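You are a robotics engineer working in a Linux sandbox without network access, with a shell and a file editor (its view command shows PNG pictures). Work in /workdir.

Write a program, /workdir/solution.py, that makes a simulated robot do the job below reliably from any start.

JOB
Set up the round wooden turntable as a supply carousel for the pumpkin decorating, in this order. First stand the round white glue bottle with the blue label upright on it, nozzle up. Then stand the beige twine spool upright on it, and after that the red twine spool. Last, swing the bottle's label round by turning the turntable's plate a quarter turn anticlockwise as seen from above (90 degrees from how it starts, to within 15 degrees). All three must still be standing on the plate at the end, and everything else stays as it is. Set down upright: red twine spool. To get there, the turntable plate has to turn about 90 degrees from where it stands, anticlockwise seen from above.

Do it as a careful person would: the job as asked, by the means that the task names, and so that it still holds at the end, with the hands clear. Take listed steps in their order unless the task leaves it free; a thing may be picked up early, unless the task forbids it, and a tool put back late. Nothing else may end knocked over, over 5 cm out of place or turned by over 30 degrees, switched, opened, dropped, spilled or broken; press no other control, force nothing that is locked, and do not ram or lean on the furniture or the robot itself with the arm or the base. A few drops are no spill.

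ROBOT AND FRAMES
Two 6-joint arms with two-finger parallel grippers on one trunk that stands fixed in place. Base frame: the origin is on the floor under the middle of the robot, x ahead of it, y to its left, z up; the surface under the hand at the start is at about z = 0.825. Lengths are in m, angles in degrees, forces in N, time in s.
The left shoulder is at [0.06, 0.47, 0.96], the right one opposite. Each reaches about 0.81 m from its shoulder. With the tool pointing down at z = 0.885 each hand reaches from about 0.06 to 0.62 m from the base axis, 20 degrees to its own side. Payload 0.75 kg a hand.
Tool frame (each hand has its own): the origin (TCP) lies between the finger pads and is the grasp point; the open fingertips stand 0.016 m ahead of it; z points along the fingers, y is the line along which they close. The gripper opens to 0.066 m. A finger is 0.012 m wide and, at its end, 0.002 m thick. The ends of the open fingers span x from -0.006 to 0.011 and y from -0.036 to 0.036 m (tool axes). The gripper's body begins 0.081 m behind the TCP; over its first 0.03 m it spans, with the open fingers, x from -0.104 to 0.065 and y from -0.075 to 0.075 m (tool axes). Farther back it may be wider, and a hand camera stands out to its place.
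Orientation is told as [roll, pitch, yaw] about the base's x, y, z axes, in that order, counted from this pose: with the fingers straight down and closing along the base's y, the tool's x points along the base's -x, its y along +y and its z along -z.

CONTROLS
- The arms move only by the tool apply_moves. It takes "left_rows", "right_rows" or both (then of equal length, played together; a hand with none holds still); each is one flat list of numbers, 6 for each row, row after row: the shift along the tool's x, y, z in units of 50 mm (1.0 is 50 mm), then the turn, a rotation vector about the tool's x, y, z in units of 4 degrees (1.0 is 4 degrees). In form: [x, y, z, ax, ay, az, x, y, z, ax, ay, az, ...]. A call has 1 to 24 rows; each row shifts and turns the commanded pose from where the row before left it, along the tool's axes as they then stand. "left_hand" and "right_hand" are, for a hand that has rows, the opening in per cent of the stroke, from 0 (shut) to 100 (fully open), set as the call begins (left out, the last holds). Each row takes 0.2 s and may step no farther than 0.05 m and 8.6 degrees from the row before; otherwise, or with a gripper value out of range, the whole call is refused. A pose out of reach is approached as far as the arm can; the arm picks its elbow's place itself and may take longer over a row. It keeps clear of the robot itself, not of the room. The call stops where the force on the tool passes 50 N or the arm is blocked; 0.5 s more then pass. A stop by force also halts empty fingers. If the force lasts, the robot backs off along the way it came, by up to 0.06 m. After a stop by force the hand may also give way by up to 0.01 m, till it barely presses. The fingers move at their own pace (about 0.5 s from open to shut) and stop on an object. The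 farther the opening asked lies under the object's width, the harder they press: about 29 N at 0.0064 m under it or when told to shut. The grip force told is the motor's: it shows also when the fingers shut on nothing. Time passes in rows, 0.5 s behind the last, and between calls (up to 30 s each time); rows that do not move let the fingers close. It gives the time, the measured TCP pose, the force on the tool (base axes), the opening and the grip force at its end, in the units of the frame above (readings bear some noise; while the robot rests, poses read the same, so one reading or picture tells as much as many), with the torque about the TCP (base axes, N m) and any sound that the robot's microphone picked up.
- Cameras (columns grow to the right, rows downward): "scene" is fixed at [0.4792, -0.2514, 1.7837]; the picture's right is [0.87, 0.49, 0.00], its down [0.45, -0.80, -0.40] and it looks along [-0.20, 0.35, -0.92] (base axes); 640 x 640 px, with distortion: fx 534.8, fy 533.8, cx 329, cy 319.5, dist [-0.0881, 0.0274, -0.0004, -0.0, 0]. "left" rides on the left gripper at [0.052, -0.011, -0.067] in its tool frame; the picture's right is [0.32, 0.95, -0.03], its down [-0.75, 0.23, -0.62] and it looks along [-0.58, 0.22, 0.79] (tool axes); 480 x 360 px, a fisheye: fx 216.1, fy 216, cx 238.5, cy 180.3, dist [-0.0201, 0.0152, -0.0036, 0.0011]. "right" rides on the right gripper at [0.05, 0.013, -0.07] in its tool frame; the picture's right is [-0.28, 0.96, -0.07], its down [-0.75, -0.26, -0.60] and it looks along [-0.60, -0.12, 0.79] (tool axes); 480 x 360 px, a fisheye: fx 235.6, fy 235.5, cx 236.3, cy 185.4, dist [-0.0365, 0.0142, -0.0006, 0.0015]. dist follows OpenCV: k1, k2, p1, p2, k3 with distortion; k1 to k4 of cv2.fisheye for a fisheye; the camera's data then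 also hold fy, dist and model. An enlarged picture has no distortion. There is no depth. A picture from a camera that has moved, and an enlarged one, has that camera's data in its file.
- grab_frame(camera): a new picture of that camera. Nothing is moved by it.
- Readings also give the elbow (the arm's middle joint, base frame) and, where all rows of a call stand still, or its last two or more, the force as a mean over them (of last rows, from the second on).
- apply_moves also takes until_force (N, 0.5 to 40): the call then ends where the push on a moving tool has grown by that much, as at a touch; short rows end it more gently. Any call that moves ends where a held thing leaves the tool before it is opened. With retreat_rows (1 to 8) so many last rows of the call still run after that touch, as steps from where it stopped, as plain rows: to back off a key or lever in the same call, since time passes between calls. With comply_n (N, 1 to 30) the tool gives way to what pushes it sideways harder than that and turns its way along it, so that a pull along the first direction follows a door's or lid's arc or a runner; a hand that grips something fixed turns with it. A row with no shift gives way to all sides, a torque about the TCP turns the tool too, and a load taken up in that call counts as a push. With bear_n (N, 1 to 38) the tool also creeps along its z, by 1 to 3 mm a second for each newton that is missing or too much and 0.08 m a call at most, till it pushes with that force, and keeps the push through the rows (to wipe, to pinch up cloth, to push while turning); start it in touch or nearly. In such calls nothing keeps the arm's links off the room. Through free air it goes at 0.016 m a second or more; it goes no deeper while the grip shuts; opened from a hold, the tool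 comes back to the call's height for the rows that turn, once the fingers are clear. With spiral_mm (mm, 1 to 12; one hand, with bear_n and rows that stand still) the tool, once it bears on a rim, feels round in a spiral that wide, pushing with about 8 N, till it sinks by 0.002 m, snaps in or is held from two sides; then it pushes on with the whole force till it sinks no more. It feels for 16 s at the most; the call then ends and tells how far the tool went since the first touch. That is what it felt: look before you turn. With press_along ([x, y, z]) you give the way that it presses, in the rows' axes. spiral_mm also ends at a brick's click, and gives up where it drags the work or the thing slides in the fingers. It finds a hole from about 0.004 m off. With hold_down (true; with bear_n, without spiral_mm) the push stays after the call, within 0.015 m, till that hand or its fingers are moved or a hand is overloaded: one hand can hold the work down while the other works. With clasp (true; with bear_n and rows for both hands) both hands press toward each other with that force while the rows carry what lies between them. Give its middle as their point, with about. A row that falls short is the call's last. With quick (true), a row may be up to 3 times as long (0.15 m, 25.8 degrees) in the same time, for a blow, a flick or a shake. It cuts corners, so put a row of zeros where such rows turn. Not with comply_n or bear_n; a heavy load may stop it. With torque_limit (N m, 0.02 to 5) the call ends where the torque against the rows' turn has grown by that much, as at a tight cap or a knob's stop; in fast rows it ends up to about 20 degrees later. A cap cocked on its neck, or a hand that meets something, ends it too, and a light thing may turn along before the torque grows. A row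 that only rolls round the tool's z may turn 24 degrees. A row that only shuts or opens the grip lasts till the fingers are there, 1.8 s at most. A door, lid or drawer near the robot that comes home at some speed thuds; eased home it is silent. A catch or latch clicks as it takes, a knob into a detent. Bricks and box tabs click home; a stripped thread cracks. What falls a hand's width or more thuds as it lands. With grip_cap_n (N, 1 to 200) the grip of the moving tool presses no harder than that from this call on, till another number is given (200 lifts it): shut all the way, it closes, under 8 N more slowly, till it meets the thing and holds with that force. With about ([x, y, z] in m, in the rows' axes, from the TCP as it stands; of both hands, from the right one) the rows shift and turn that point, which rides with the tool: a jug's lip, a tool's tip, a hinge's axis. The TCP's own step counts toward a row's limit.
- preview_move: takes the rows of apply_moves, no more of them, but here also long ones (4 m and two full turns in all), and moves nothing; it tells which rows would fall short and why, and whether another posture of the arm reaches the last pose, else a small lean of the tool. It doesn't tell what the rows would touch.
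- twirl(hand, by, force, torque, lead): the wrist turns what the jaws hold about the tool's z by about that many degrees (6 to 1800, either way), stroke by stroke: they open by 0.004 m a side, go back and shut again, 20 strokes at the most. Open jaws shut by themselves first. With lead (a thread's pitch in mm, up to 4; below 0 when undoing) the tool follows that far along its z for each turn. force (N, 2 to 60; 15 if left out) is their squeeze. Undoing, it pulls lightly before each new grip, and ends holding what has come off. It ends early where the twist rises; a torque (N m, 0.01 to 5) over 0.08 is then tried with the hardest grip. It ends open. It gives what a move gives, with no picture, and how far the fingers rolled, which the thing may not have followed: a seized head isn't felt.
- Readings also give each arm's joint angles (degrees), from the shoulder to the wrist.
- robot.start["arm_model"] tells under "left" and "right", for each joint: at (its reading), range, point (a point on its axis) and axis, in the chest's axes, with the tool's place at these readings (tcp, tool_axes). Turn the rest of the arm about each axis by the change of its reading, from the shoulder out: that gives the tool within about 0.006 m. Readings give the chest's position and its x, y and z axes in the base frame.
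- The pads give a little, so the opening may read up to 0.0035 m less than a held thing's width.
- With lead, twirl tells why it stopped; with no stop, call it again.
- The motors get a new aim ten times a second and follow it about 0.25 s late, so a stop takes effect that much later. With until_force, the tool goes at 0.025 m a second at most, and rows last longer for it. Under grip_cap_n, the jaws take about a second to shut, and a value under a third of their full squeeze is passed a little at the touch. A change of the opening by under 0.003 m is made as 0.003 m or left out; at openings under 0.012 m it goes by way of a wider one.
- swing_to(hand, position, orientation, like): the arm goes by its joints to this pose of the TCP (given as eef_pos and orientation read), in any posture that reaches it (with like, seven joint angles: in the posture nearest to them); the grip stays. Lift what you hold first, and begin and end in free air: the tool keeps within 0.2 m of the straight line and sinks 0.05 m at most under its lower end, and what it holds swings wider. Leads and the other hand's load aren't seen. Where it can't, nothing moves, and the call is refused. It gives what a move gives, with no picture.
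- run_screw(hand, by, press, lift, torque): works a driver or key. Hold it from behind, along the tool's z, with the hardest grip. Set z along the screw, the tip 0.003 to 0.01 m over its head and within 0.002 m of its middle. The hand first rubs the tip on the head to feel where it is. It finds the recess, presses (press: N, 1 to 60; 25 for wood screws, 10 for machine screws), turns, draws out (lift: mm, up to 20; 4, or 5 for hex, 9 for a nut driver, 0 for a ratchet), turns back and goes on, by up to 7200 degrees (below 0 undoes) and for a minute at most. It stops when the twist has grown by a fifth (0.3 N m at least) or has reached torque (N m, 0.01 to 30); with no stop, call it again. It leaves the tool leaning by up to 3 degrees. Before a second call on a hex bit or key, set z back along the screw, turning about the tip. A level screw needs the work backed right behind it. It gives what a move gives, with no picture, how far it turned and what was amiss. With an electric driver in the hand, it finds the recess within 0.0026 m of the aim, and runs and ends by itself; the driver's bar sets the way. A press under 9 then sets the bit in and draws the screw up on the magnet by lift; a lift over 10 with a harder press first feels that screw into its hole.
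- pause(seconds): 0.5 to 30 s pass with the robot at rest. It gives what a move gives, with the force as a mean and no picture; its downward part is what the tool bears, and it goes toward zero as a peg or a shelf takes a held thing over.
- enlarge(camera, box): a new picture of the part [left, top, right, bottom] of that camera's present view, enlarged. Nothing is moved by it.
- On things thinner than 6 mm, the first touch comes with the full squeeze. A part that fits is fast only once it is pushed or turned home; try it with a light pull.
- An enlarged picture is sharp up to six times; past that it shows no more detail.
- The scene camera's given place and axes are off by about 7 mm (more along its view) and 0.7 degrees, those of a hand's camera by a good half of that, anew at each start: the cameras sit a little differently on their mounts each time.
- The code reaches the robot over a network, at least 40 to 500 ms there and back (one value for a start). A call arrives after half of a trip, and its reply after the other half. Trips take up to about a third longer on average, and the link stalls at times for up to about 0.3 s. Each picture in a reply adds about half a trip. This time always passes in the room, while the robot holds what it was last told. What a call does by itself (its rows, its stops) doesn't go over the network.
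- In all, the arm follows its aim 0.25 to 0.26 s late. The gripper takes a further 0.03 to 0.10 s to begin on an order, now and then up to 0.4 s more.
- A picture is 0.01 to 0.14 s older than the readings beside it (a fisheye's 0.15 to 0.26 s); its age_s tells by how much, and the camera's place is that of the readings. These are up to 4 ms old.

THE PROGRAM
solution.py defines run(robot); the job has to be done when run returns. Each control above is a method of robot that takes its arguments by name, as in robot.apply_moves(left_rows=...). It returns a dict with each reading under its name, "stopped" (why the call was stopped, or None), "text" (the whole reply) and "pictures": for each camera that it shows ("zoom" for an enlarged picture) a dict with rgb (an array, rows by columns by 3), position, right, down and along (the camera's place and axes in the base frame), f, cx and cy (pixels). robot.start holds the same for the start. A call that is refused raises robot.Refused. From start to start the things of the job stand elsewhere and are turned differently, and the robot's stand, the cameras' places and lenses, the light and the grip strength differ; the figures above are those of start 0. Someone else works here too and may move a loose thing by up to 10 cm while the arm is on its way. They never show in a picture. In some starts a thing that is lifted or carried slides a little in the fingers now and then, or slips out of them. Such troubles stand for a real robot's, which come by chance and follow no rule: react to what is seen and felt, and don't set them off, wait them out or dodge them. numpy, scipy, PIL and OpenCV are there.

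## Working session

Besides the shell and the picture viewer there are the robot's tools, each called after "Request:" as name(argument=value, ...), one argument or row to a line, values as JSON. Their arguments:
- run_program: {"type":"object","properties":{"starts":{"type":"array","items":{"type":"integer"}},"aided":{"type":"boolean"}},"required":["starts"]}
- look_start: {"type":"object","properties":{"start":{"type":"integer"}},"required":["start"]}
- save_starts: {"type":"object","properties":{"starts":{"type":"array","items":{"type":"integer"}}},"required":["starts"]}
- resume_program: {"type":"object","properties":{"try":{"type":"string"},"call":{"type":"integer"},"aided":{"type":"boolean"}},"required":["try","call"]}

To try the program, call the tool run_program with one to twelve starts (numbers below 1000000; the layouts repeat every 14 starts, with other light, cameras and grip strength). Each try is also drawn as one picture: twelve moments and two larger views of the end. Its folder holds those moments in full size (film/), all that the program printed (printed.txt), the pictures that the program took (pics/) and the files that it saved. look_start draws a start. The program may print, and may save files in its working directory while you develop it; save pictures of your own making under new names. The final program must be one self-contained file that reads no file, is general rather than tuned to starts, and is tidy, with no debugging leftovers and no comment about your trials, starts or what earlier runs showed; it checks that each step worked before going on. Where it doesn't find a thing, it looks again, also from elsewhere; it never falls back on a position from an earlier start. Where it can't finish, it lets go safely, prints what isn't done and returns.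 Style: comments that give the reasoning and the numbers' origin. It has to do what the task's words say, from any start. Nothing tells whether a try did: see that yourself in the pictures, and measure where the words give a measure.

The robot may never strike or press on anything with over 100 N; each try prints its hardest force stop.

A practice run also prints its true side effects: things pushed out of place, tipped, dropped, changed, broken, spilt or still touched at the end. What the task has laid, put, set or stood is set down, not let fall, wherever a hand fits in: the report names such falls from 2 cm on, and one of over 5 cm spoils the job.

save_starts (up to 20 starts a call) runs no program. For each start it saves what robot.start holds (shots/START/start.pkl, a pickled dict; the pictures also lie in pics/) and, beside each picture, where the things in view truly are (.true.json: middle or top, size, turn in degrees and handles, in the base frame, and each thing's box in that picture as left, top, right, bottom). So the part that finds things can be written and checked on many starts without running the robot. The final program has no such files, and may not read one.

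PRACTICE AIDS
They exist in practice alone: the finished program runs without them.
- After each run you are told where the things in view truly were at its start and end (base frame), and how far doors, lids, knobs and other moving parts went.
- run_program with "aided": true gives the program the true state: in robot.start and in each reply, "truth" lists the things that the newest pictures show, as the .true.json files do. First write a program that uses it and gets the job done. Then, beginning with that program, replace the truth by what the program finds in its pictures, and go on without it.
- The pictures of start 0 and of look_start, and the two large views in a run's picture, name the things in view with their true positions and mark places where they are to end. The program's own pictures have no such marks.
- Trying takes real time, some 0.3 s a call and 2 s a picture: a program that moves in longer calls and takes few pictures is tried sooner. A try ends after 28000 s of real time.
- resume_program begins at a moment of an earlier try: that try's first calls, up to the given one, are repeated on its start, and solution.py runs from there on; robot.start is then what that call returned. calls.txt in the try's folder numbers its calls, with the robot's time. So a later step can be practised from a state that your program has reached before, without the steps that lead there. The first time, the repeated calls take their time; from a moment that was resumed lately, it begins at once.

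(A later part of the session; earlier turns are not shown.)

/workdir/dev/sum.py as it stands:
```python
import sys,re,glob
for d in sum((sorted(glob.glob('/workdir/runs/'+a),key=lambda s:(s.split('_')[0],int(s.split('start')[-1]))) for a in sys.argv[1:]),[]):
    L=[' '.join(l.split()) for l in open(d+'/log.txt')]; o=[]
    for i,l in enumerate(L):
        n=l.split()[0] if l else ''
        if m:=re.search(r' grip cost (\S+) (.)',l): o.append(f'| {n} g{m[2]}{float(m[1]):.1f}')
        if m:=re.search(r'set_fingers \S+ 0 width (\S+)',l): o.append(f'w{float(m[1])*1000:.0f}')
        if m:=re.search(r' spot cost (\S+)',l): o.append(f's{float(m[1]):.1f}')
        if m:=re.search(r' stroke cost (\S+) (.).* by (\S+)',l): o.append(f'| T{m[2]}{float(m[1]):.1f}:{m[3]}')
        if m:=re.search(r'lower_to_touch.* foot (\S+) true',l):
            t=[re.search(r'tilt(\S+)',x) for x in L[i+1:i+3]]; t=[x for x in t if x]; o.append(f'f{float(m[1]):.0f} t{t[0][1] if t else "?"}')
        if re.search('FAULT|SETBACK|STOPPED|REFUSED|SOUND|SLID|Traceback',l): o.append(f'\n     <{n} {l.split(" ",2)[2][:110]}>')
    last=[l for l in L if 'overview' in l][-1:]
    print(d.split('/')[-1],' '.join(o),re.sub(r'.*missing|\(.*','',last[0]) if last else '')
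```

Request:
run_program(
  starts=[34,35,36,55],
  aided=true,
)

```text
start 34: the program ran to its end; ended at 543 s after 297 calls; force stops 0; side effects: none; picture: runs/019_start34/film.png
truly, at the start (base frame, m): craft glue bottle middle [0.474, 0.274, 0.75], turned -85.0 degrees; turntable top [0.418, 0.076, 0.764], turned 91.0 degrees; jute twine spool middle [0.359, -0.115, 0.771], turned 132.0 degrees; red twine spool middle [0.627, 0.255, 0.771], turned 14.0 degrees; turntable plate middle [0.418, 0.076, 0.756], turned to 0.0 degrees (shut 0.0, open 360.0); glue tip cap middle [0.541, 0.28, 0.75], turned -85.0 degrees; green senecio sprig middle [0.559, 0.351, 0.737], turned -79.0 degrees; watch chain sprig middle [0.594, 0.429, 0.746], turned -85.0 degrees; green senecio sprig middle [0.59, 0.413, 0.74], turned -85.0 degrees; green senecio sprig middle [0.619, 0.405, 0.738], turned -85.0 degrees; watch chain sprig middle [0.566, 0.503, 0.734], turned -85.0 degrees; watch chain sprig middle [0.616, 0.485, 0.737], turned -85.0 degrees; green senecio sprig middle [0.634, 0.446, 0.743], turned -85.0 degrees; green senecio sprig middle [0.649, 0.414, 0.739], turned -85.0 degrees; pink sedum tip middle [0.617, 0.501, 0.742], turned -85.0 degrees; green senecio sprig middle [0.671, 0.317, 0.737], turned -81.0 degrees
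truly, at the end (base frame, m): craft glue bottle middle [0.474, 0.274, 0.75], turned -85.0 degrees; turntable top [0.418, 0.076, 0.764], turned 91.0 degrees; jute twine spool middle [0.359, -0.115, 0.771], turned 132.0 degrees; red twine spool middle [0.627, 0.255, 0.771], turned 14.0 degrees; turntable plate middle [0.418, 0.076, 0.756], turned to 0.0 degrees (shut 0.0, open 360.0)
truly, parts that move: turntable plate turns from 0 (shut) to 360 (open) degrees: 0 at the start, 0 to 0 on the way, 0 at the end
Setback: the glue bottle is not where it was.
Setback: the glue bottle is not where it was.
Setback: the glue bottle is not where it was.
Setback: the glue bottle is not where it was.
Setback: the glue bottle is not where it was.
Setback: the glue bottle is not where it was.
Setback: the glue bottle is not where it was.
Setback: the glue bottle is not where it was.
Setback: the glue bottle is not where it was.
Setback: the glue bottle is not where it was.
Setback: the glue bottle is not where it was.
Setback: the glue bottle is not where it was.
Setback: the glue bottle is not where it was.
Setback: the glue bottle is not where it was.
Setback: the glue bottle is not where it was.
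Setback: the glue bottle is not where it was.
Setback: the glue bottle is not where it was.
Setback: the glue bottle is not where it was.
Setback: the glue bottle is not where it was.
Setback: the glue bottle is not where it was.
Setback: the glue bottle is not where it was.
Setback: the glue bottle is not where it was.
Setback: the glue bottle is not where it was.
Setback: the glue bottle is not where it was.
Not done: the glue bottle has not been seen standing on the turntable.
Not done: the beige spool has not been seen standing on the turntable.
Not done: the red spool has not been seen standing on the turntable.
Not done: the plate is turned by 0 of 90 degrees.

start 35: the program ran to its end; ended at 395 s after 220 calls; force stops 0; side effects: none; picture: runs/019_start35/film.png
truly, at the start (base frame, m): craft glue bottle middle [0.488, 0.261, 0.767], turned -88.0 degrees; turntable top [0.422, 0.073, 0.783], turned -88.0 degrees; jute twine spool middle [0.425, -0.119, 0.79], turned 149.0 degrees; red twine spool middle [0.647, 0.247, 0.79], turned 115.0 degrees; turntable plate middle [0.422, 0.073, 0.774], turned to 0.0 degrees (shut 0.0, open 360.0); glue tip cap middle [0.556, 0.263, 0.767], turned -88.0 degrees; green senecio sprig middle [0.537, 0.432, 0.754], turned -109.0 degrees; houseleek rosette middle [0.608, -0.035, 0.762], turned -79.0 degrees; green senecio sprig middle [0.614, 0.396, 0.756], turned -88.0 degrees; watch chain sprig middle [0.62, 0.411, 0.763], turned -88.0 degrees; green senecio sprig middle [0.643, 0.385, 0.754], turned -88.0 degrees; green senecio sprig middle [0.659, 0.318, 0.754], turned -64.0 degrees; watch chain sprig middle [0.595, 0.489, 0.751], turned -88.0 degrees; watch chain sprig middle [0.646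, 0.467, 0.754], turned -88.0 degrees; green senecio sprig middle [0.661, 0.426, 0.76], turned -88.0 degrees; green senecio sprig middle [0.674, 0.393, 0.756], turned -88.0 degrees
truly, at the end (base frame, m): craft glue bottle middle [0.42, 0.159, 0.856], turned -34.0 degrees; turntable top [0.422, 0.073, 0.783], turned 6.0 degrees; jute twine spool middle [0.499, 0.035, 0.828], turned 26.0 degrees; red twine spool middle [0.358, 0.029, 0.828], turned -177.0 degrees; turntable plate middle [0.422, 0.073, 0.774], turned to 94.3 degrees (shut 0.0, open 360.0)
truly, parts that move: turntable plate turns from 0 (shut) to 360 (open) degrees: 0 at the start, -0.5 to 94.3 on the way, 94.3 at the end
Setback: the fingers missed the glue bottle.
Setback: the glue bottle is not where it was.
Setback: the glue bottle is not where it was.
Setback: the glue bottle is not where it was.
Setback: the turntable has been moved.
Setback: the turntable has been moved.
Done: all three stand on the plate, which is turned by 94 degrees.

start 36: the program ran to its end; ended at 268 s after 150 calls; force stops 0; side effects: none; picture: runs/019_start36/film.png
truly, at the start (base frame, m): craft glue bottle middle [0.481, 0.197, 0.833], turned -93.0 degrees; turntable top [0.419, -0.026, 0.847], turned 15.0 degrees; jute twine spool middle [0.344, -0.193, 0.857], turned -164.0 degrees; red twine spool middle [0.652, 0.162, 0.857], turned 134.0 degrees; turntable plate middle [0.419, -0.026, 0.838], turned to 0.0 degrees (shut 0.0, open 360.0); houseleek rosette middle [0.605, -0.203, 0.828], turned -118.0 degrees; green aeonium rosette middle [0.612, -0.282, 0.831], turned -52.0 degrees; glue tip cap middle [0.555, 0.193, 0.833], turned -93.0 degrees; green senecio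 sprig middle [0.549, 0.333, 0.819], turned -123.0 degrees
truly, at the end (base frame, m): craft glue bottle middle [0.424, 0.055, 0.925], turned -47.0 degrees; turntable top [0.419, -0.026, 0.847], turned 102.0 degrees; jute twine spool middle [0.377, -0.081, 0.895], turned -56.0 degrees; red twine spool middle [0.487, -0.068, 0.895], turned -176.0 degrees; turntable plate middle [0.419, -0.026, 0.838], turned to 86.2 degrees (shut 0.0, open 360.0)
truly, parts that move: turntable plate turns from 0 (shut) to 360 (open) degrees: 0 at the start, -2.4 to 87.1 on the way, 86.2 at the end
Setback: the glue bottle has been moved.
Setback: the turntable has been moved.
Setback: the turntable has been moved.
Done: all three stand on the plate, which is turned by 86 degrees.

start 55: the program ran to its end; ended at 338 s after 173 calls; force stops 0; side effects: none; picture: runs/019_start55/film.png
truly, at the start (base frame, m): craft glue bottle middle [0.147, 0.982, 0.785], turned -5.0 degrees; turntable top [0.348, 0.888, 0.801], turned -91.0 degrees; jute twine spool middle [0.509, 0.799, 0.804], turned -109.0 degrees; red twine spool middle [0.19, 1.115, 0.804], turned 154.0 degrees; turntable plate middle [0.348, 0.888, 0.792], turned to 0.0 degrees (shut 0.0, open 360.0); glue tip cap middle [0.154, 1.052, 0.785], turned -5.0 degrees; green senecio sprig middle [0.034, 1.089, 0.772], turned -5.0 degrees; green senecio sprig middle [0.119, 1.144, 0.772], turned -37.0 degrees; green senecio sprig middle [0.027, 1.127, 0.774], turned -5.0 degrees; watch chain sprig middle [-0.044, 1.078, 0.769], turned -40.0 degrees; watch chain sprig middle [0.012, 1.134, 0.78], turned -5.0 degrees; green senecio sprig middle [0.042, 1.155, 0.772], turned -5.0 degrees
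truly, at the end (base frame, m): craft glue bottle middle [0.267, 0.934, 0.875], turned 59.0 degrees; turntable top [0.348, 0.888, 0.801], turned 1.0 degrees; jute twine spool middle [0.351, 0.806, 0.843], turned 67.0 degrees; red twine spool middle [0.416, 0.93, 0.843], turned -145.0 degrees; turntable plate middle [0.348, 0.888, 0.792], turned to 92.1 degrees (shut 0.0, open 360.0)
truly, parts that move: turntable plate turns from 0 (shut) to 360 (open) degrees: 0 at the start, -3.4 to 92.5 on the way, 92.1 at the end
Setback: the glue bottle is not where it was.
Setback: the turntable has been moved.
Setback: the turntable has been moved.
Done: all three stand on the plate, which is turned by 92 degrees.
```

```bash
cd /workdir && python3 dev/sum.py '019*' | cut -c1-220 | uniq -f1 | head -40; cut -c1-900 /tmp/t5.txt
```

```text
019_start34 
     <8 FAULT shift glue bottle [49. 9.]> | 8 gl1.8 
     <11 SETBACK pick_up the glue bottle is not where it was> | 18 gl2.1 
     <21 SETBACK pick_up the glue bottle is not where it was> | 28 gl2.2 
     <34 SETBACK pick_up the glue bottle is not where it was> | 41 gl2.0 
     <44 SETBACK pick_up the glue bottle is not where it was> | 51 gl2.0 
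     <54 SETBACK pick_up the glue bottle is not where it was> | 61 gl2.0 
     <67 SETBACK pick_up the glue bottle is not where it was> | 74 gl2.0 
     <80 SETBACK pick_up the glue bottle is not where it was> | 87 gl2.0 
     <93 SETBACK pick_up the glue bottle is not where it was> | 100 gl2.1 
     <106 SETBACK pick_up the glue bottle is not where it was> | 113 gl2.0 
     <119 SETBACK pick_up the glue bottle is not where it was> | 126 gl2.0 
     <129 SETBACK pick_up the glue bottle is not where it was> | 136 gl2.0 
     <142 SETBACK pick_up the glue bottle is not where it was> | 149 gl2.2 
     <155 SETBACK pick_up the glue bottle is not where it was> | 162 gl2.0 
     <170 SETBACK pick_up the glue bottle is not where it was> | 177 gl1.9 
     <183 SETBACK pick_up the glue bottle is not where it was> | 190 gl1.9 
     <193 SETBACK pick_up the glue bottle is not where it was> | 200 gl2.0 
     <206 SETBACK pick_up the glue bottle is not where it was> | 213 gl1.9 
     <221 SETBACK pick_up the glue bottle is not where it was> | 228 gl2.0 
     <234 SETBACK pick_up the glue bottle is not where it was> | 241 gl2.0 
     <244 SETBACK pick_up the glue bottle is not where it was> | 251 gl1.9 
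     <257 SETBACK pick_up the glue bottle is not where it was> | 264 gl2.1 
     <270 SETBACK pick_up the glue bottle is not where it was> | 277 gl1.9 
     <284 SETBACK pick_up the glue bottle is not where it was> | 291 gl1.9 
     <294 SETBACK pick_up the glue bottle is not where it was>  [] turned 0.0 true 0.0
019_start35 
     <8 FAULT shift glue bottle [42. 24.]> | 8 gl1.6 w7 
     <18 SETBACK pick_up the fingers missed the glue bottle> | 26 gl1.9 
     <29 SETBACK pick_up the glue bottle is not where it was> | 36 gl2.1 
     <39 SETBACK pick_up the glue bottle is not where it was> | 46 gl1.9 
     <49 SETBACK pick_up the glue bottle is not where it was> | 56 gl1.5 w40 
     <70 FAULT shift turntable [-72.2 -17.1]> s0.1 
     <73 SETBACK put_down the turntable has been moved> w40 s0.0 f6 t0.3/1 | 100 gr0.2 w44 s0.0 f-0 t0.2/0 | 132 gl0.1 w44 s0.0 f0 t0.8/0 
     <161 FAULT shift turntable [ 20.1 -64.4]> | Tr0.2:90 
     <164 SETBACK turn_plate the turntable has been moved> | 171 gr7.0 w43 s2.8 f2 t0.2/177 | Tr0.0:12 w0  [] turned 94.3 true 94.3
019_start36 
     <8 FAULT shift glue bottle [-23.1 51.1]> | 8 gl0.2 
     <11 SETBACK pick_up the glue bottle has been moved> | 18 gl0.8 w45 
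     <31 FAULT shift turntable [ 70. -45.7]> s0.7 
Traceback (most recent call last):
  File "/workdir/dev/t5.py", line 20, in <module>
    for r in Pool(2).imap(one,list(map(int,sys.argv[1:])) or sorted(map(int,os.listdir('shots')))): print(' '.join(r.replace('. ',' ').replace('.]',']').split()))
                                                                            ~~~~~~~~~~^^^^^^^^^
FileNotFoundError: [Errno 2] No such file or directory: 'shots'
```

```bash
cd /workdir && ls && wc -l parts/* && cat parts/60_world*
```

```text
__pycache__
dev
parts
pics
runs
shots
solution.py
start0
v
   95 parts/10_base.py
   67 parts/20_kin.py
  100 parts/30_arm.py
  145 parts/40_shapes.py
  127 parts/50_view.py
  447 parts/60_world.py
  226 parts/70_plan.py
  336 parts/80_job.py
 1543 total
# -------------------------------------------------------------------------------------- estimate

class World:
    """All that is known, as one Gaussian over named groups of numbers (an iterated Kalman filter).

    Methods that take `states` work on a stack of candidate state vectors at once.
    """

    SEEN, FOUND = 0.5, 0.62  # the shares of its edges that a thing must show where expected, and elsewhere
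    ON_ITS_SIDE = np.array([[0.0, 0, 1], [0, -1, 0], [1, 0, 0]])

    def __init__(self, start, arms):
        self.arms = arms
        self.plate, *self.things = things_of_the_job()
        self.mean, self.cov, self.slots = np.zeros(0), np.zeros((0, 0)), {}
        self.random = np.random.default_rng(0)
        self.assume("table", 0.78, [0.07])  # a work table's height, and no more than that
        self.assume("scene", 0, [0.007, 0.007, 0.012] + [0.6 * DEG] * 3)
        self.mounts = {}
        for hand in HANDS:
            # A hand's error of 2 to 6 degrees acts like offsets of the joints, mostly in the wrist.
            self.assume((hand, "joints"), 0, np.array([1, 1, 1.5, 3, 3, 3]) * DEG)
            self.assume((hand, "stand"), 0, [0.004] * 3)
            self.assume((hand, "mount"), 0, [0.004] * 3 + [0.4 * DEG] * 3)
            self.renew_posture(hand)
            tool = Rotation.from_euler("xyz", start[hand + "_orientation"], degrees=True).as_matrix() @ TOOL_DOWN
            place, axes = camera_pose(start["pictures"][hand])
            self.mounts[hand] = (place - start[hand + "_eef_pos"]) @ tool, tool.T @ axes
        self.tips_seen = set()
        for thing in [self.plate] + self.things:
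            self.assume((thing, "size"), *thing.guess)
            self.assume((thing, "pose"), 0, [1.0] * 6)

    def assume(self, name, mean, spread):
        """Forget what was known of a group of numbers, and start from this."""
        if name not in self.slots:
            self.slots[name] = len(self.mean) + np.arange(len(spread))
            self.mean, self.cov = np.pad(self.mean, (0, len(spread))), np.pad(self.cov, (0, len(spread)))
        slot = self.slots[name]
        self.mean[slot] = mean
        self.cov[slot, :] = self.cov[:, slot] = 0
        self.cov[slot, slot] = np.square(spread)

    def renew_posture(self, hand):
        """Sag and play add an error of their own in each posture."""
        self.assume((hand, "posture"), 0, [0.002] * 3 + [0.5 * DEG] * 3)

    def rest(self, thing, support, middle, heading=None, roll=0.0, spread=0.02):
        """Take it that the thing stands about there or, given the heading of its top, lies there.

        Its pose is a place and three turns about its own axes, of which x is up when it lies.
        """
        thing.support, thing.lying = support, heading is not None
        self.assume((thing, "pose"), [*middle[:2], 0, heading or 0.0, 0, roll],
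                    [spread, spread, 0.0005, (8 if thing.lying else 0.3) * DEG, 0.3 * DEG, thing.roll_spread])

    def hold(self, thing, hand):
        """Take it that the fingers have shut on the thing, which centres and squares it between them."""
        middle, axes, _, _ = self.where(thing)
        tcp, tool = self.tool(hand)
        axes = tool.T @ axes
        pitch = np.arctan2(axes[0, 2], axes[2, 2])
        thing.support, thing.lying = hand, False
        self.assume((thing, "pose"), [*(middle - tcp) @ tool * [1, 0, 1], 0, pitch, heading_of(axes[:, 0] @ about(1, pitch))],
                    [0.003, 0.0015, 0.003, 2 * DEG, 2 * DEG, thing.roll_spread])

    def release(self, thing, support):
        """Take it that the thing stays as the hand had it, upright or on its side."""
        middle, axes, _, _ = self.where(thing)
        heading = None if axes[2, 2] > 0.7 else heading_of(axes[:, 2])
        unrolled = np.eye(3) if heading is None else self.ON_ITS_SIDE @ about(0, heading)
        self.rest(thing, support, middle, heading, heading_of(axes[:, 0] @ unrolled), spread=0.006)

    def spin(self, angle):
        """Take it that the plate has turned by about this much, with all that stands on it."""
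        centre = self.where(self.plate)[0]
        for thing in self.things:
            middle, axes, _, _ = self.where(thing)
            self.rest(thing, "plate", centre + about(2, angle) @ (middle - centre), None,
                      heading_of(axes[:, 0]) + angle, spread=0.01)

    def loosen(self, thing, shift):
        """Allow for a move of the thing by about this much, and a turn that moves its ends as far."""
        swing = shift / 0.06
        if thing.support in HANDS:
            spread = [shift, 0.1 * shift, shift, 0.2 * swing, swing, 4 * swing * thing.roll_spread]
        else:
            spread = [shift, shift, 0, thing.lying * swing, 0, 8 * swing * thing.roll_spread]
        slot = self.slots[thing, "pose"]
        self.cov[slot, slot] += np.square(spread)

    # ---- from numbers to poses

    def part(self, states, name):
        return states[..., self.slots[name]]

    def height(self, support, states=None):
        """The height of the table or of the plate's top."""
        states = self.mean if states is None else states
        if support == "table":
            return self.part(states, "table")[..., 0]
        middle, _, _, thickness = self.where(self.plate, states)
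        return middle[..., 2] + thickness / 2

    def plate_top(self):
        """The middle of the plate's top, and its radius."""
        middle, _, radius, thickness = self.where(self.plate)
        return middle + thickness / 2 * UP, radius

    def held_by(self, hand):
        return next((thing for thing in self.things if thing.support == hand), None)

    def in_hand(self, thing):
        """A held thing's middle and axes in the tool's frame."""
        (tcp, tool), (middle, axes, _, _) = self.tool(thing.support), self.where(thing)
        return (middle - tcp) @ tool, tool.T @ axes

    def where(self, thing, states=None):
        """The thing's middle, axes, radius and length."""
        states = self.mean if states is None else states
        size, place = self.part(states, (thing, "size")), self.part(states, (thing, "pose"))
        radius, length = size[..., 0], size[..., 0] * size[..., 1]
        axes = about(0, place[..., 3]) @ about(1, place[..., 4]) @ about(2, place[..., 5])
        axes = self.ON_ITS_SIDE @ axes if thing.lying else axes
        if thing.support in HANDS:
            tcp, tool = self.tool(thing.support, states=states)
            return tcp + apply(tool, place[..., :3]), tool @ axes, radius, length
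        rise = thing.pedestal * radius + (radius if thing.lying else length / 2)
        return place[..., :3] + (self.height(thing.support, states) + rise)[..., None] * UP, axes, radius, length

    def tool(self, hand, joints=None, states=None):
        """The true pose of a hand, now or at these readings."""
        arm, states = self.arms[hand], self.mean if states is None else states
        offsets, stand, posture = (self.part(states, (hand, name)) for name in ("joints", "stand", "posture"))
        place, axes = arm.chain.pose((arm.joints if joints is None else joints) + offsets)
        return place + stand + posture[..., :3], turn(posture[..., 3:]) @ axes

    def joints_for(self, hand, place, axes, near):
        """The readings at which a hand is truly at these poses, and the reach that is to spare."""
        offsets, stand, posture = (self.part(self.mean, (hand, name)) for name in ("joints", "stand", "posture"))
        return self.arms[hand].chain.solve(place - stand - posture[:3], turn(-posture[3:]) @ axes, near, offsets)

    def camera(self, view, states=None):
        """The true pose of a picture's camera."""
        states = self.mean if states is None else states
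        if view.camera == "scene":
            error = self.part(states, "scene")
            return view.place + error[..., :3], turn(error[..., 3:]) @ view.axes
        tcp, tool = self.tool(view.camera, view.joints, states)
        place, axes = self.mount(view.camera, states)
        return tcp + apply(tool, place), tool @ axes

    def mount(self, hand, states):
        error, (place, axes) = self.part(states, (hand, "mount")), self.mounts[hand]
        return place + error[..., :3], turn(error[..., 3:]) @ axes

    def relative(self, view, thing, states):
        """The camera's place in the thing's frame, the turn from that frame to the camera's, and the size."""
        eye, camera = self.camera(view, states)
        middle, axes, radius, length = self.where(thing, states)
        return apply(inverse(axes), eye - middle), inverse(axes) @ camera, radius, length

    def project(self, view, points):
        eye, camera = self.camera(view)
        return view.pixels((points - eye) @ camera)

    def on_plane(self, view, pixels, height):
        """The points at this height that the pixels show; none for those that look along or up."""
        eye, camera = self.camera(view)
        rays = view.rays(pixels) @ camera.T
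        rays = rays[rays[:, 2] < -0.1]
        return eye + rays * (height - eye[2]) / rays[:, 2:]

    # ---- comparing with a picture

    def view(self, picture, hand=None):
        """A new picture, with what the robot itself hides marked."""
        view = View(picture, self.arms.get(hand))
        if hand:
            self.renew_posture(hand)
            self.find_fingertips(view)
        eye, camera = self.camera(view)
        for arm in self.arms.values():
            fingers = finger_balls(arm.width)
            groups = [posed(fingers[side * fingers[:, 1] > 0], *self.tool(arm.hand)) for side in (-1, 1)]
            if arm.hand != hand:
                groups += list(arm_balls(arm.chain, arm.joints)[:, None])
            for balls in groups:
                view.cover(posed(balls, -eye @ camera, camera.T) + [0, 0, 0, 0.002 if arm.hand == hand else 0.008])
        return view

    def find_fingertips(self, view):
        """The open fingertips in a hand's picture tell how its camera really sits on the hand."""
        hand = view.camera
        if hand in self.tips_seen or self.arms[hand].width < STROKE - 0.001:
            return
        tips = np.array([[TIP_CORNER, side * STROKE / 2, TIP] for side in (-1, 1)])

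        def expected(states):
            place, axes = self.mount(hand, states)
            return view.pixels((tips - place[..., None, :]) @ axes)

        found = [view.fingertip(pixel, side) for pixel, side in zip(expected(self.mean), (-1, 1))]
        if any(pixel is None for pixel in found):
            return
        mean, cov = self.adjust(self.mean, lambda states: (expected(states) - found).reshape(-1, 4) / 1.5, 30.0)
        if np.abs(expected(mean) - found).max() < 2.5 and np.abs(self.part(mean, (hand, "mount"))[:3]).max() < 0.013:
            self.mean, self.cov = mean, cov
            self.tips_seen.add(hand)

    def edges(self, view, thing, states):
        """The thing's edges in the camera's axes; those behind other things do not count as shown."""
        eye, to_camera, radius, length = self.relative(view, thing, states)
        others = [(other, *self.relative(view, other, states)) for other in [self.plate] + self.things
                  if other.support and other is not thing]
        for colour, points, normals, shown in thing.edges(eye, radius, length):
            points, clear = (points - eye[:, None]) @ to_camera, shown
            for other, its_eye, its_turn, its_radius, its_length in others:
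                clear = clear * ~behind_cylinder(its_eye[:, None], points @ inverse(its_turn),
                                                 its_radius[:, None] + 0.002, its_length[:, None] - 0.004)
            yield colour, points, normals @ to_camera, shown, clear

    def match(self, view, thing, states, reach):
        """For each state, the numbers of edge points that fit, that are not hidden, and in all.

        The colours are compared `reach` metres inside and outside of each edge.
        """
        radius, counts = self.part(self.mean, (thing, "size"))[0], []
        for colour, points, normals, shown, clear in self.edges(view, thing, states):
            # Colours bleed by some pixels; the marks and the nozzle are too narrow for a long step.
            blur, widest = {"wood": (4, 1), "beige": (2.5, 0.6), "red": (2.5, 0.6)}.get(colour, (2, 0.18))
            step = np.maximum(min(reach, widest * radius), blur * norm(points)[..., None] / view.f)
            inner, outer = (view.pixels(points + side * step * normals) for side in (-1, 1))
            free = clear * view.sample("open", inner) * view.sample("open", outer)
            counts.append([(view.fits(colour, inner, outer) * free).sum(1), free.sum(1), shown.sum(1)])
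        return np.sum(counts, axis=0)

    def evidence(self, view, thing, states, reach):
        """Edges that fit speak for a state, and those that should show but do not speak against it."""
        fitting, free, _ = self.match(view, thing, states, reach)
        return fitting - 0.25 * free

    def share(self, view, thing, state, in_view=0.35):
        """The share of the thing's edges that the picture shows; None where too many are hidden."""
        (fitting,), (free,), (shown,) = self.match(view, thing, state[None], 0.003)
        return None if free <= in_view * (0.4 if thing is self.plate else 1) * shown else fitting / free

    def search(self, view, thing):
        """Among states drawn from the estimate, close in on those that match the picture best."""
        values, vectors = np.linalg.eigh(self.cov)
        best, roots = self.mean, (vectors * np.sqrt(np.maximum(values, 0))).T * 1.3
        for reach in (0.03, 0.015, 0.01, 0.006, 0.004, 0.002):
            states = np.vstack([self.mean, best, best + self.random.normal(size=(300, len(roots))) @ roots])
            leaders = states[np.argsort(-self.evidence(view, thing, states, reach))[:40]]
            best, roots = leaders[:10].mean(0), (leaders - leaders.mean(0)) / np.sqrt(len(leaders))
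        return best

    def trace(self, view, thing, state, reach):
        """Find the edges near where the state puts them.

        Each gives a point of the thing and the plane through the camera in which that point lies.
        """
        eye, (to_camera,), (radius,), (length,) = self.relative(view, thing, state[None])
        found = [(np.zeros((0, 3)),) * 2]
        for colour, points, normals, _, clear in self.edges(view, thing, state[None]):
            if colour == "hole" or clear.max() <= 0.2:
                continue
            points, normals = points[clear > 0.2], normals[clear > 0.2]
            pixel = norm(points) / view.f  # a pixel's size at each point
            window = max(reach / np.median(pixel), reach / 0.0012)
            offsets = np.arange(-window - 3, window + 3.1, 0.5)
            across = points[:, None] + normals[:, None] * (pixel[:, None] * offsets)[..., None]
            pixels = view.pixels(across)
            image, free = view.sample(None, pixels), view.sample("open", pixels)
            # An edge is a sharp change of colour with the thing's own colour 3 px inside it.
            step = image[:, 7:-5] - image[:, 5:-7]
            if colour == "pale":  # the soft slope of its shadow is taken out
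                step -= (image[:, 12:] - image[:, :-12]) / 6
                strength = 0.25 * norm(step) ** 0.5 * view.sample(colour, pixels[:, :-12])
                strength *= 1 - cv2.dilate(view.sample("blue", pixels), np.ones((1, 11)))[:, 6:-6]
            else:
                strength = norm(step) * view.fits(colour, pixels[:, :-12], pixels[:, 12:])
            strength *= free[:, :-12] * free[:, 12:] * np.exp(-0.5 * (offsets[6:-6] / window) ** 2)
            good = strength.max(1) > 0.018
            rays = unit(across[np.arange(len(points)), strength.argmax(1) + 6])
            planes = unit(normals - rays * dot(normals, rays)[:, None])
            # An edge is good to about 0.7 px, and the shapes are true to about 0.7 mm.
            error = np.hypot(0.7, 0.0007 / pixel) / view.f * (1.5 if colour == "pale" else 1)
            found.append((((points @ to_camera.T + eye) / [radius, radius, length])[good], (planes / error[:, None])[good]))
        return [np.concatenate(part) for part in zip(*found)]

    def adjust(self, state, misfit, tolerance=1.5, weight=1.0):
        """The mean and covariance that best join the estimate with new misfits (in units of their error)."""
        known, step = np.linalg.inv(self.cov), 1e-5
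        for _ in range(4):
            values = misfit(np.vstack([state, state + step * np.eye(len(state))]))
            slopes = (values[1:] - values[0]) / step
            trust = weight / (1 + (values[0] / tolerance) ** 2)  # stray edges count for little
            cov = np.linalg.inv(known + (slopes * trust) @ slopes.T)
            state = state - cov @ (slopes @ (trust * values[0]) + known @ (state - self.mean))
        return state, (cov + cov.T) / 2

    def settle(self, view, thing, state, least):
        """Refine the estimate by the thing's edges, starting from a state that nearly fits them."""

        def misfit(states):
            eye, to_camera, radius, length = self.relative(view, thing, states)
            sights = points * np.stack([radius, radius, length], axis=-1)[:, None] - eye[:, None]
            return dot(unit(sights) @ to_camera, planes)

        for reach in (0.006, 0.004, 0.0025):
            points, planes = self.trace(view, thing, state, reach)
            if len(points) < 8:
                return False
            # Neighbouring edge points err alike, so a thing counts as 15 independent ones at most.
            state, cov = self.adjust(state, misfit, weight=min(1, 15 / len(points)))
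        # Half of the plate's rim fits a wrong circle too, and all heights hang on it.
        if (self.share(view, thing, state) or 0) < (0.7 if thing is self.plate else least):
            return False
        self.mean, self.cov = state, cov
        return True

    def update(self, view):
        """Refine the estimate by a picture; return the things that it shows about where they were."""
        return [thing for thing in [self.plate] + self.things
                if thing.support in ("table", "plate") and self.share(view, thing, self.mean) is not None
                and self.settle(view, thing, self.search(view, thing), self.SEEN)]

    def follow_slide(self, view, thing):
        """Fit a held thing anew. So near, a fit is degrees off, and counts only if it is clearly better."""
        kept, before = self.cov.copy(), self.share(view, thing, self.mean) or 0
        for shift in (0.005, 0.015):
            self.loosen(thing, shift)
            if self.settle(view, thing, self.search(view, thing), max(self.SEEN, before + 0.15)):
                return
        self.cov = kept

    def grain(self, view):
        """The heading of the plate's straight grain (but for half turns), and whether it shows well."""
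        top, radius = self.plate_top()
        steps = np.linspace(-1, 1, 200)  # about 1.5 mm apart; the stripes are about 10 mm apart
        flat = np.stack(np.meshgrid(steps, steps, [0]), axis=-1)[:, :, 0]
        pixels = self.project(view, top + radius * flat)
        bare = (dot(flat, flat) < 1) & (view.sample("wood", pixels) * view.sample("open", pixels) > 0.5)
        bare = cv2.erode(np.uint8(bare), np.ones((15, 15)), borderValue=0) > 0
        if not bare.any():
            return 0.0, False
        shade = np.log(view.sample(None, pixels)[..., 2] + 0.05)  # blue is the last to be washed out
        stripes = cv2.GaussianBlur(shade, (0, 0), 1.0) - cv2.GaussianBlur(shade, (0, 0), 2.5)
        slopes = (cv2.Scharr(stripes, -1, 1, 0) + 1j * cv2.Scharr(stripes, -1, 0, 1))[bare]
        # Squaring makes opposite slopes agree; capping keeps a shadow's edge from outvoting the stripes.
        votes = slopes ** 2 / (np.abs(slopes) ** 2 + np.median(np.abs(slopes)) ** 2 + 1e-12)
        agreed = bare.mean() > 0.12 and abs(votes.sum()) > 0.5 * np.abs(votes).sum()
        steep = unit(self.camera(view)[0] - top)[2] > 0.7  # under 45 degrees the stripes are smeared
        return np.angle(-votes.sum()) / 2, agreed and steep

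    # ---- finding things whose place is not known

    def find(self, view, thing):
        """Look for the thing all over the picture; where it is not found, the estimate stays as it was."""
        kept = self.mean.copy(), self.cov.copy(), thing.support, thing.lying
        found = self.find_plate(view) if thing is self.plate else self.plate.support and self.find_supply(view, thing)
        if not found:
            self.mean, self.cov, thing.support, thing.lying = kept
        return found

    def find_plate(self, view):
        """Look for a wood-coloured disc of about the turntable's size."""
        wood = cv2.morphologyEx(np.uint8(view.maps["wood"] > 0.5), cv2.MORPH_CLOSE, np.ones((5, 5)))
        wood = cv2.morphologyEx(wood, cv2.MORPH_OPEN, np.ones((15, 15)))  # drops tape and the table's edge
        inner = cv2.erode(view.maps["open"], np.ones((9, 9)), borderValue=0)
        height, best = self.height("table") + 0.04, (0.3, None)
        for contour in cv2.findContours(wood, cv2.RETR_EXTERNAL, cv2.CHAIN_APPROX_NONE)[0]:
            pixels = contour[inner[contour[..., 1], contour[..., 0]] > 0].astype(float)
            points = self.on_plane(view, pixels, height)[:, :2]
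            for _ in range(150 if len(points) > 100 else 0):
                three = points[self.random.choice(len(points), 3, replace=False)]
                *middle, _ = np.linalg.lstsq(np.c_[2 * three, np.ones(3)], dot(three, three), rcond=None)[0]
                radius = norm(three[0] - middle)
                on_rim = np.abs(norm(points - middle) - radius) < 0.04 * radius
                covered = len(np.unique(heading_of(points[on_rim] - middle) // (5 * DEG))) / 72
                if 0.09 < radius < 0.26 and covered > best[0]:
                    best = covered, (middle, radius)
        if best[1] is None:
            return False
        middle, radius = best[1]
        if self.plate.support is None:
            self.assume((self.plate, "size"), [radius, self.plate.guess[0, 1]], [0.05, self.plate.guess[1, 1]])
        self.rest(self.plate, "table", middle)
        return self.settle(view, self.plate, self.mean, self.FOUND)

    def find_supply(self, view, thing):
        """Try the thing standing and lying wherever its colour shows, and take the best match."""
        centre, _, plate_radius, _ = self.where(self.plate)
        middle, axes, radius, length = self.where(thing)
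        foot, found = middle - length / 2 * axes[:, 2], [(0, None, None, None)]
        for support, lying, away in itertools.product(("table", "plate"), (False, True), range(1 + bool(thing.patches))):
            height = self.height(support) + (radius if lying else length / 2)
            zone = (0, plate_radius) if support == "plate" else (plate_radius, 0.55)
            places = self.places_with(view, "blue" if thing.patches else thing.colour, height, *zone)
            if thing.patches and support == "plate":  # against the wood the white bottle itself stands out
                places = np.vstack([places, self.places_with(view, "pale", height, 0, 0.7 * plate_radius)])
            if len(places):
                self.rest(thing, support, centre, 0.0 if lying else None)
                found.append((*self.try_at(view, thing, places, away * np.pi), support, lying))
        score, state, support, lying = max(found, key=lambda match: match[0])
        if score <= 0:
            return False
        pose = self.part(state, (thing, "pose"))
        # A spool's ends look alike; its top is the one that lies farther from where its foot was.
        if lying and not thing.patches and level(pose[3]) @ (pose[:3] - foot) < 0:
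            pose[3] += np.pi
            state[self.slots[thing, "pose"]] = pose
        self.rest(thing, support, pose, pose[3] if lying else None, pose[5])
        return self.share(view, thing, state, in_view=0.65) is not None and self.settle(view, thing, state, self.FOUND)

    def places_with(self, view, colour, height, nearest, farthest):
        """The places, 8 mm apart and this far from the plate's middle, where the picture has the colour."""
        shown = cv2.erode(view.maps[colour] * view.maps["open"], np.ones((3, 3))) > 0.5
        places = self.on_plane(view, np.argwhere(shown)[:, ::-1], height)[:, :2]
        places = np.unique((places / 0.008).round(), axis=0) * 0.008
        off = norm(places - self.where(self.plate)[0][:2])
        return places[(off >= nearest) & (off < farthest)]

    def try_at(self, view, thing, places, facing):
        """The best score and state, from these places, with the label about `facing` off the camera."""
        # A try is x, y, heading, roll, radius and slenderness.
        slots = np.r_[self.slots[thing, "pose"][[0, 1, 3, 5]], self.slots[thing, "size"]]
        headings = np.arange(0, 360, 12 if thing.patches else 25) * DEG if thing.lying else [0]
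        rolls = facing + np.array([-55, 0, 55] if thing.patches else [0]) * DEG
        tries = self.random.permutation([[*place, *angles] for place, *angles in itertools.product(places, headings, rolls)])
        states = np.tile(self.mean, (min(len(tries), 5000), 1))
        states[:, slots[:4]] = tries[:len(states)]
        states[:, slots[3]] += heading_of(self.relative(view, thing, states)[0])
        top, plate_radius = self.plate_top()
        for reach in (0.012, 0.008, 0.006, 0.004, 0.003, 0.002, 0.002):
            unlikely = ((states[:, slots[4:]] - self.mean[slots[4:]]) / thing.guess[1]) ** 2
            scores = self.evidence(view, thing, states, reach) - unlikely.sum(1) / 2
            # One picture hardly tells heights apart, but a thing must be on its own side of the plate's edge.
            beyond = norm(states[:, slots[:2]] - top[:2]) - plate_radius
            scores[(beyond if thing.support == "table" else -beyond) < states[:, slots[4]] / 2] = -np.inf
            states = np.repeat(states[np.argsort(-scores)[:15]], 20, axis=0)
            steps = 0.35 * reach * np.array([1, 1, 20 * thing.lying, 70, 0.3, 70 * thing.guess[1, 1] / 0.3])
            states[1:, slots] += self.random.normal(size=(len(states) - 1, 6)) * steps
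        return scores.max(), states[0]
```

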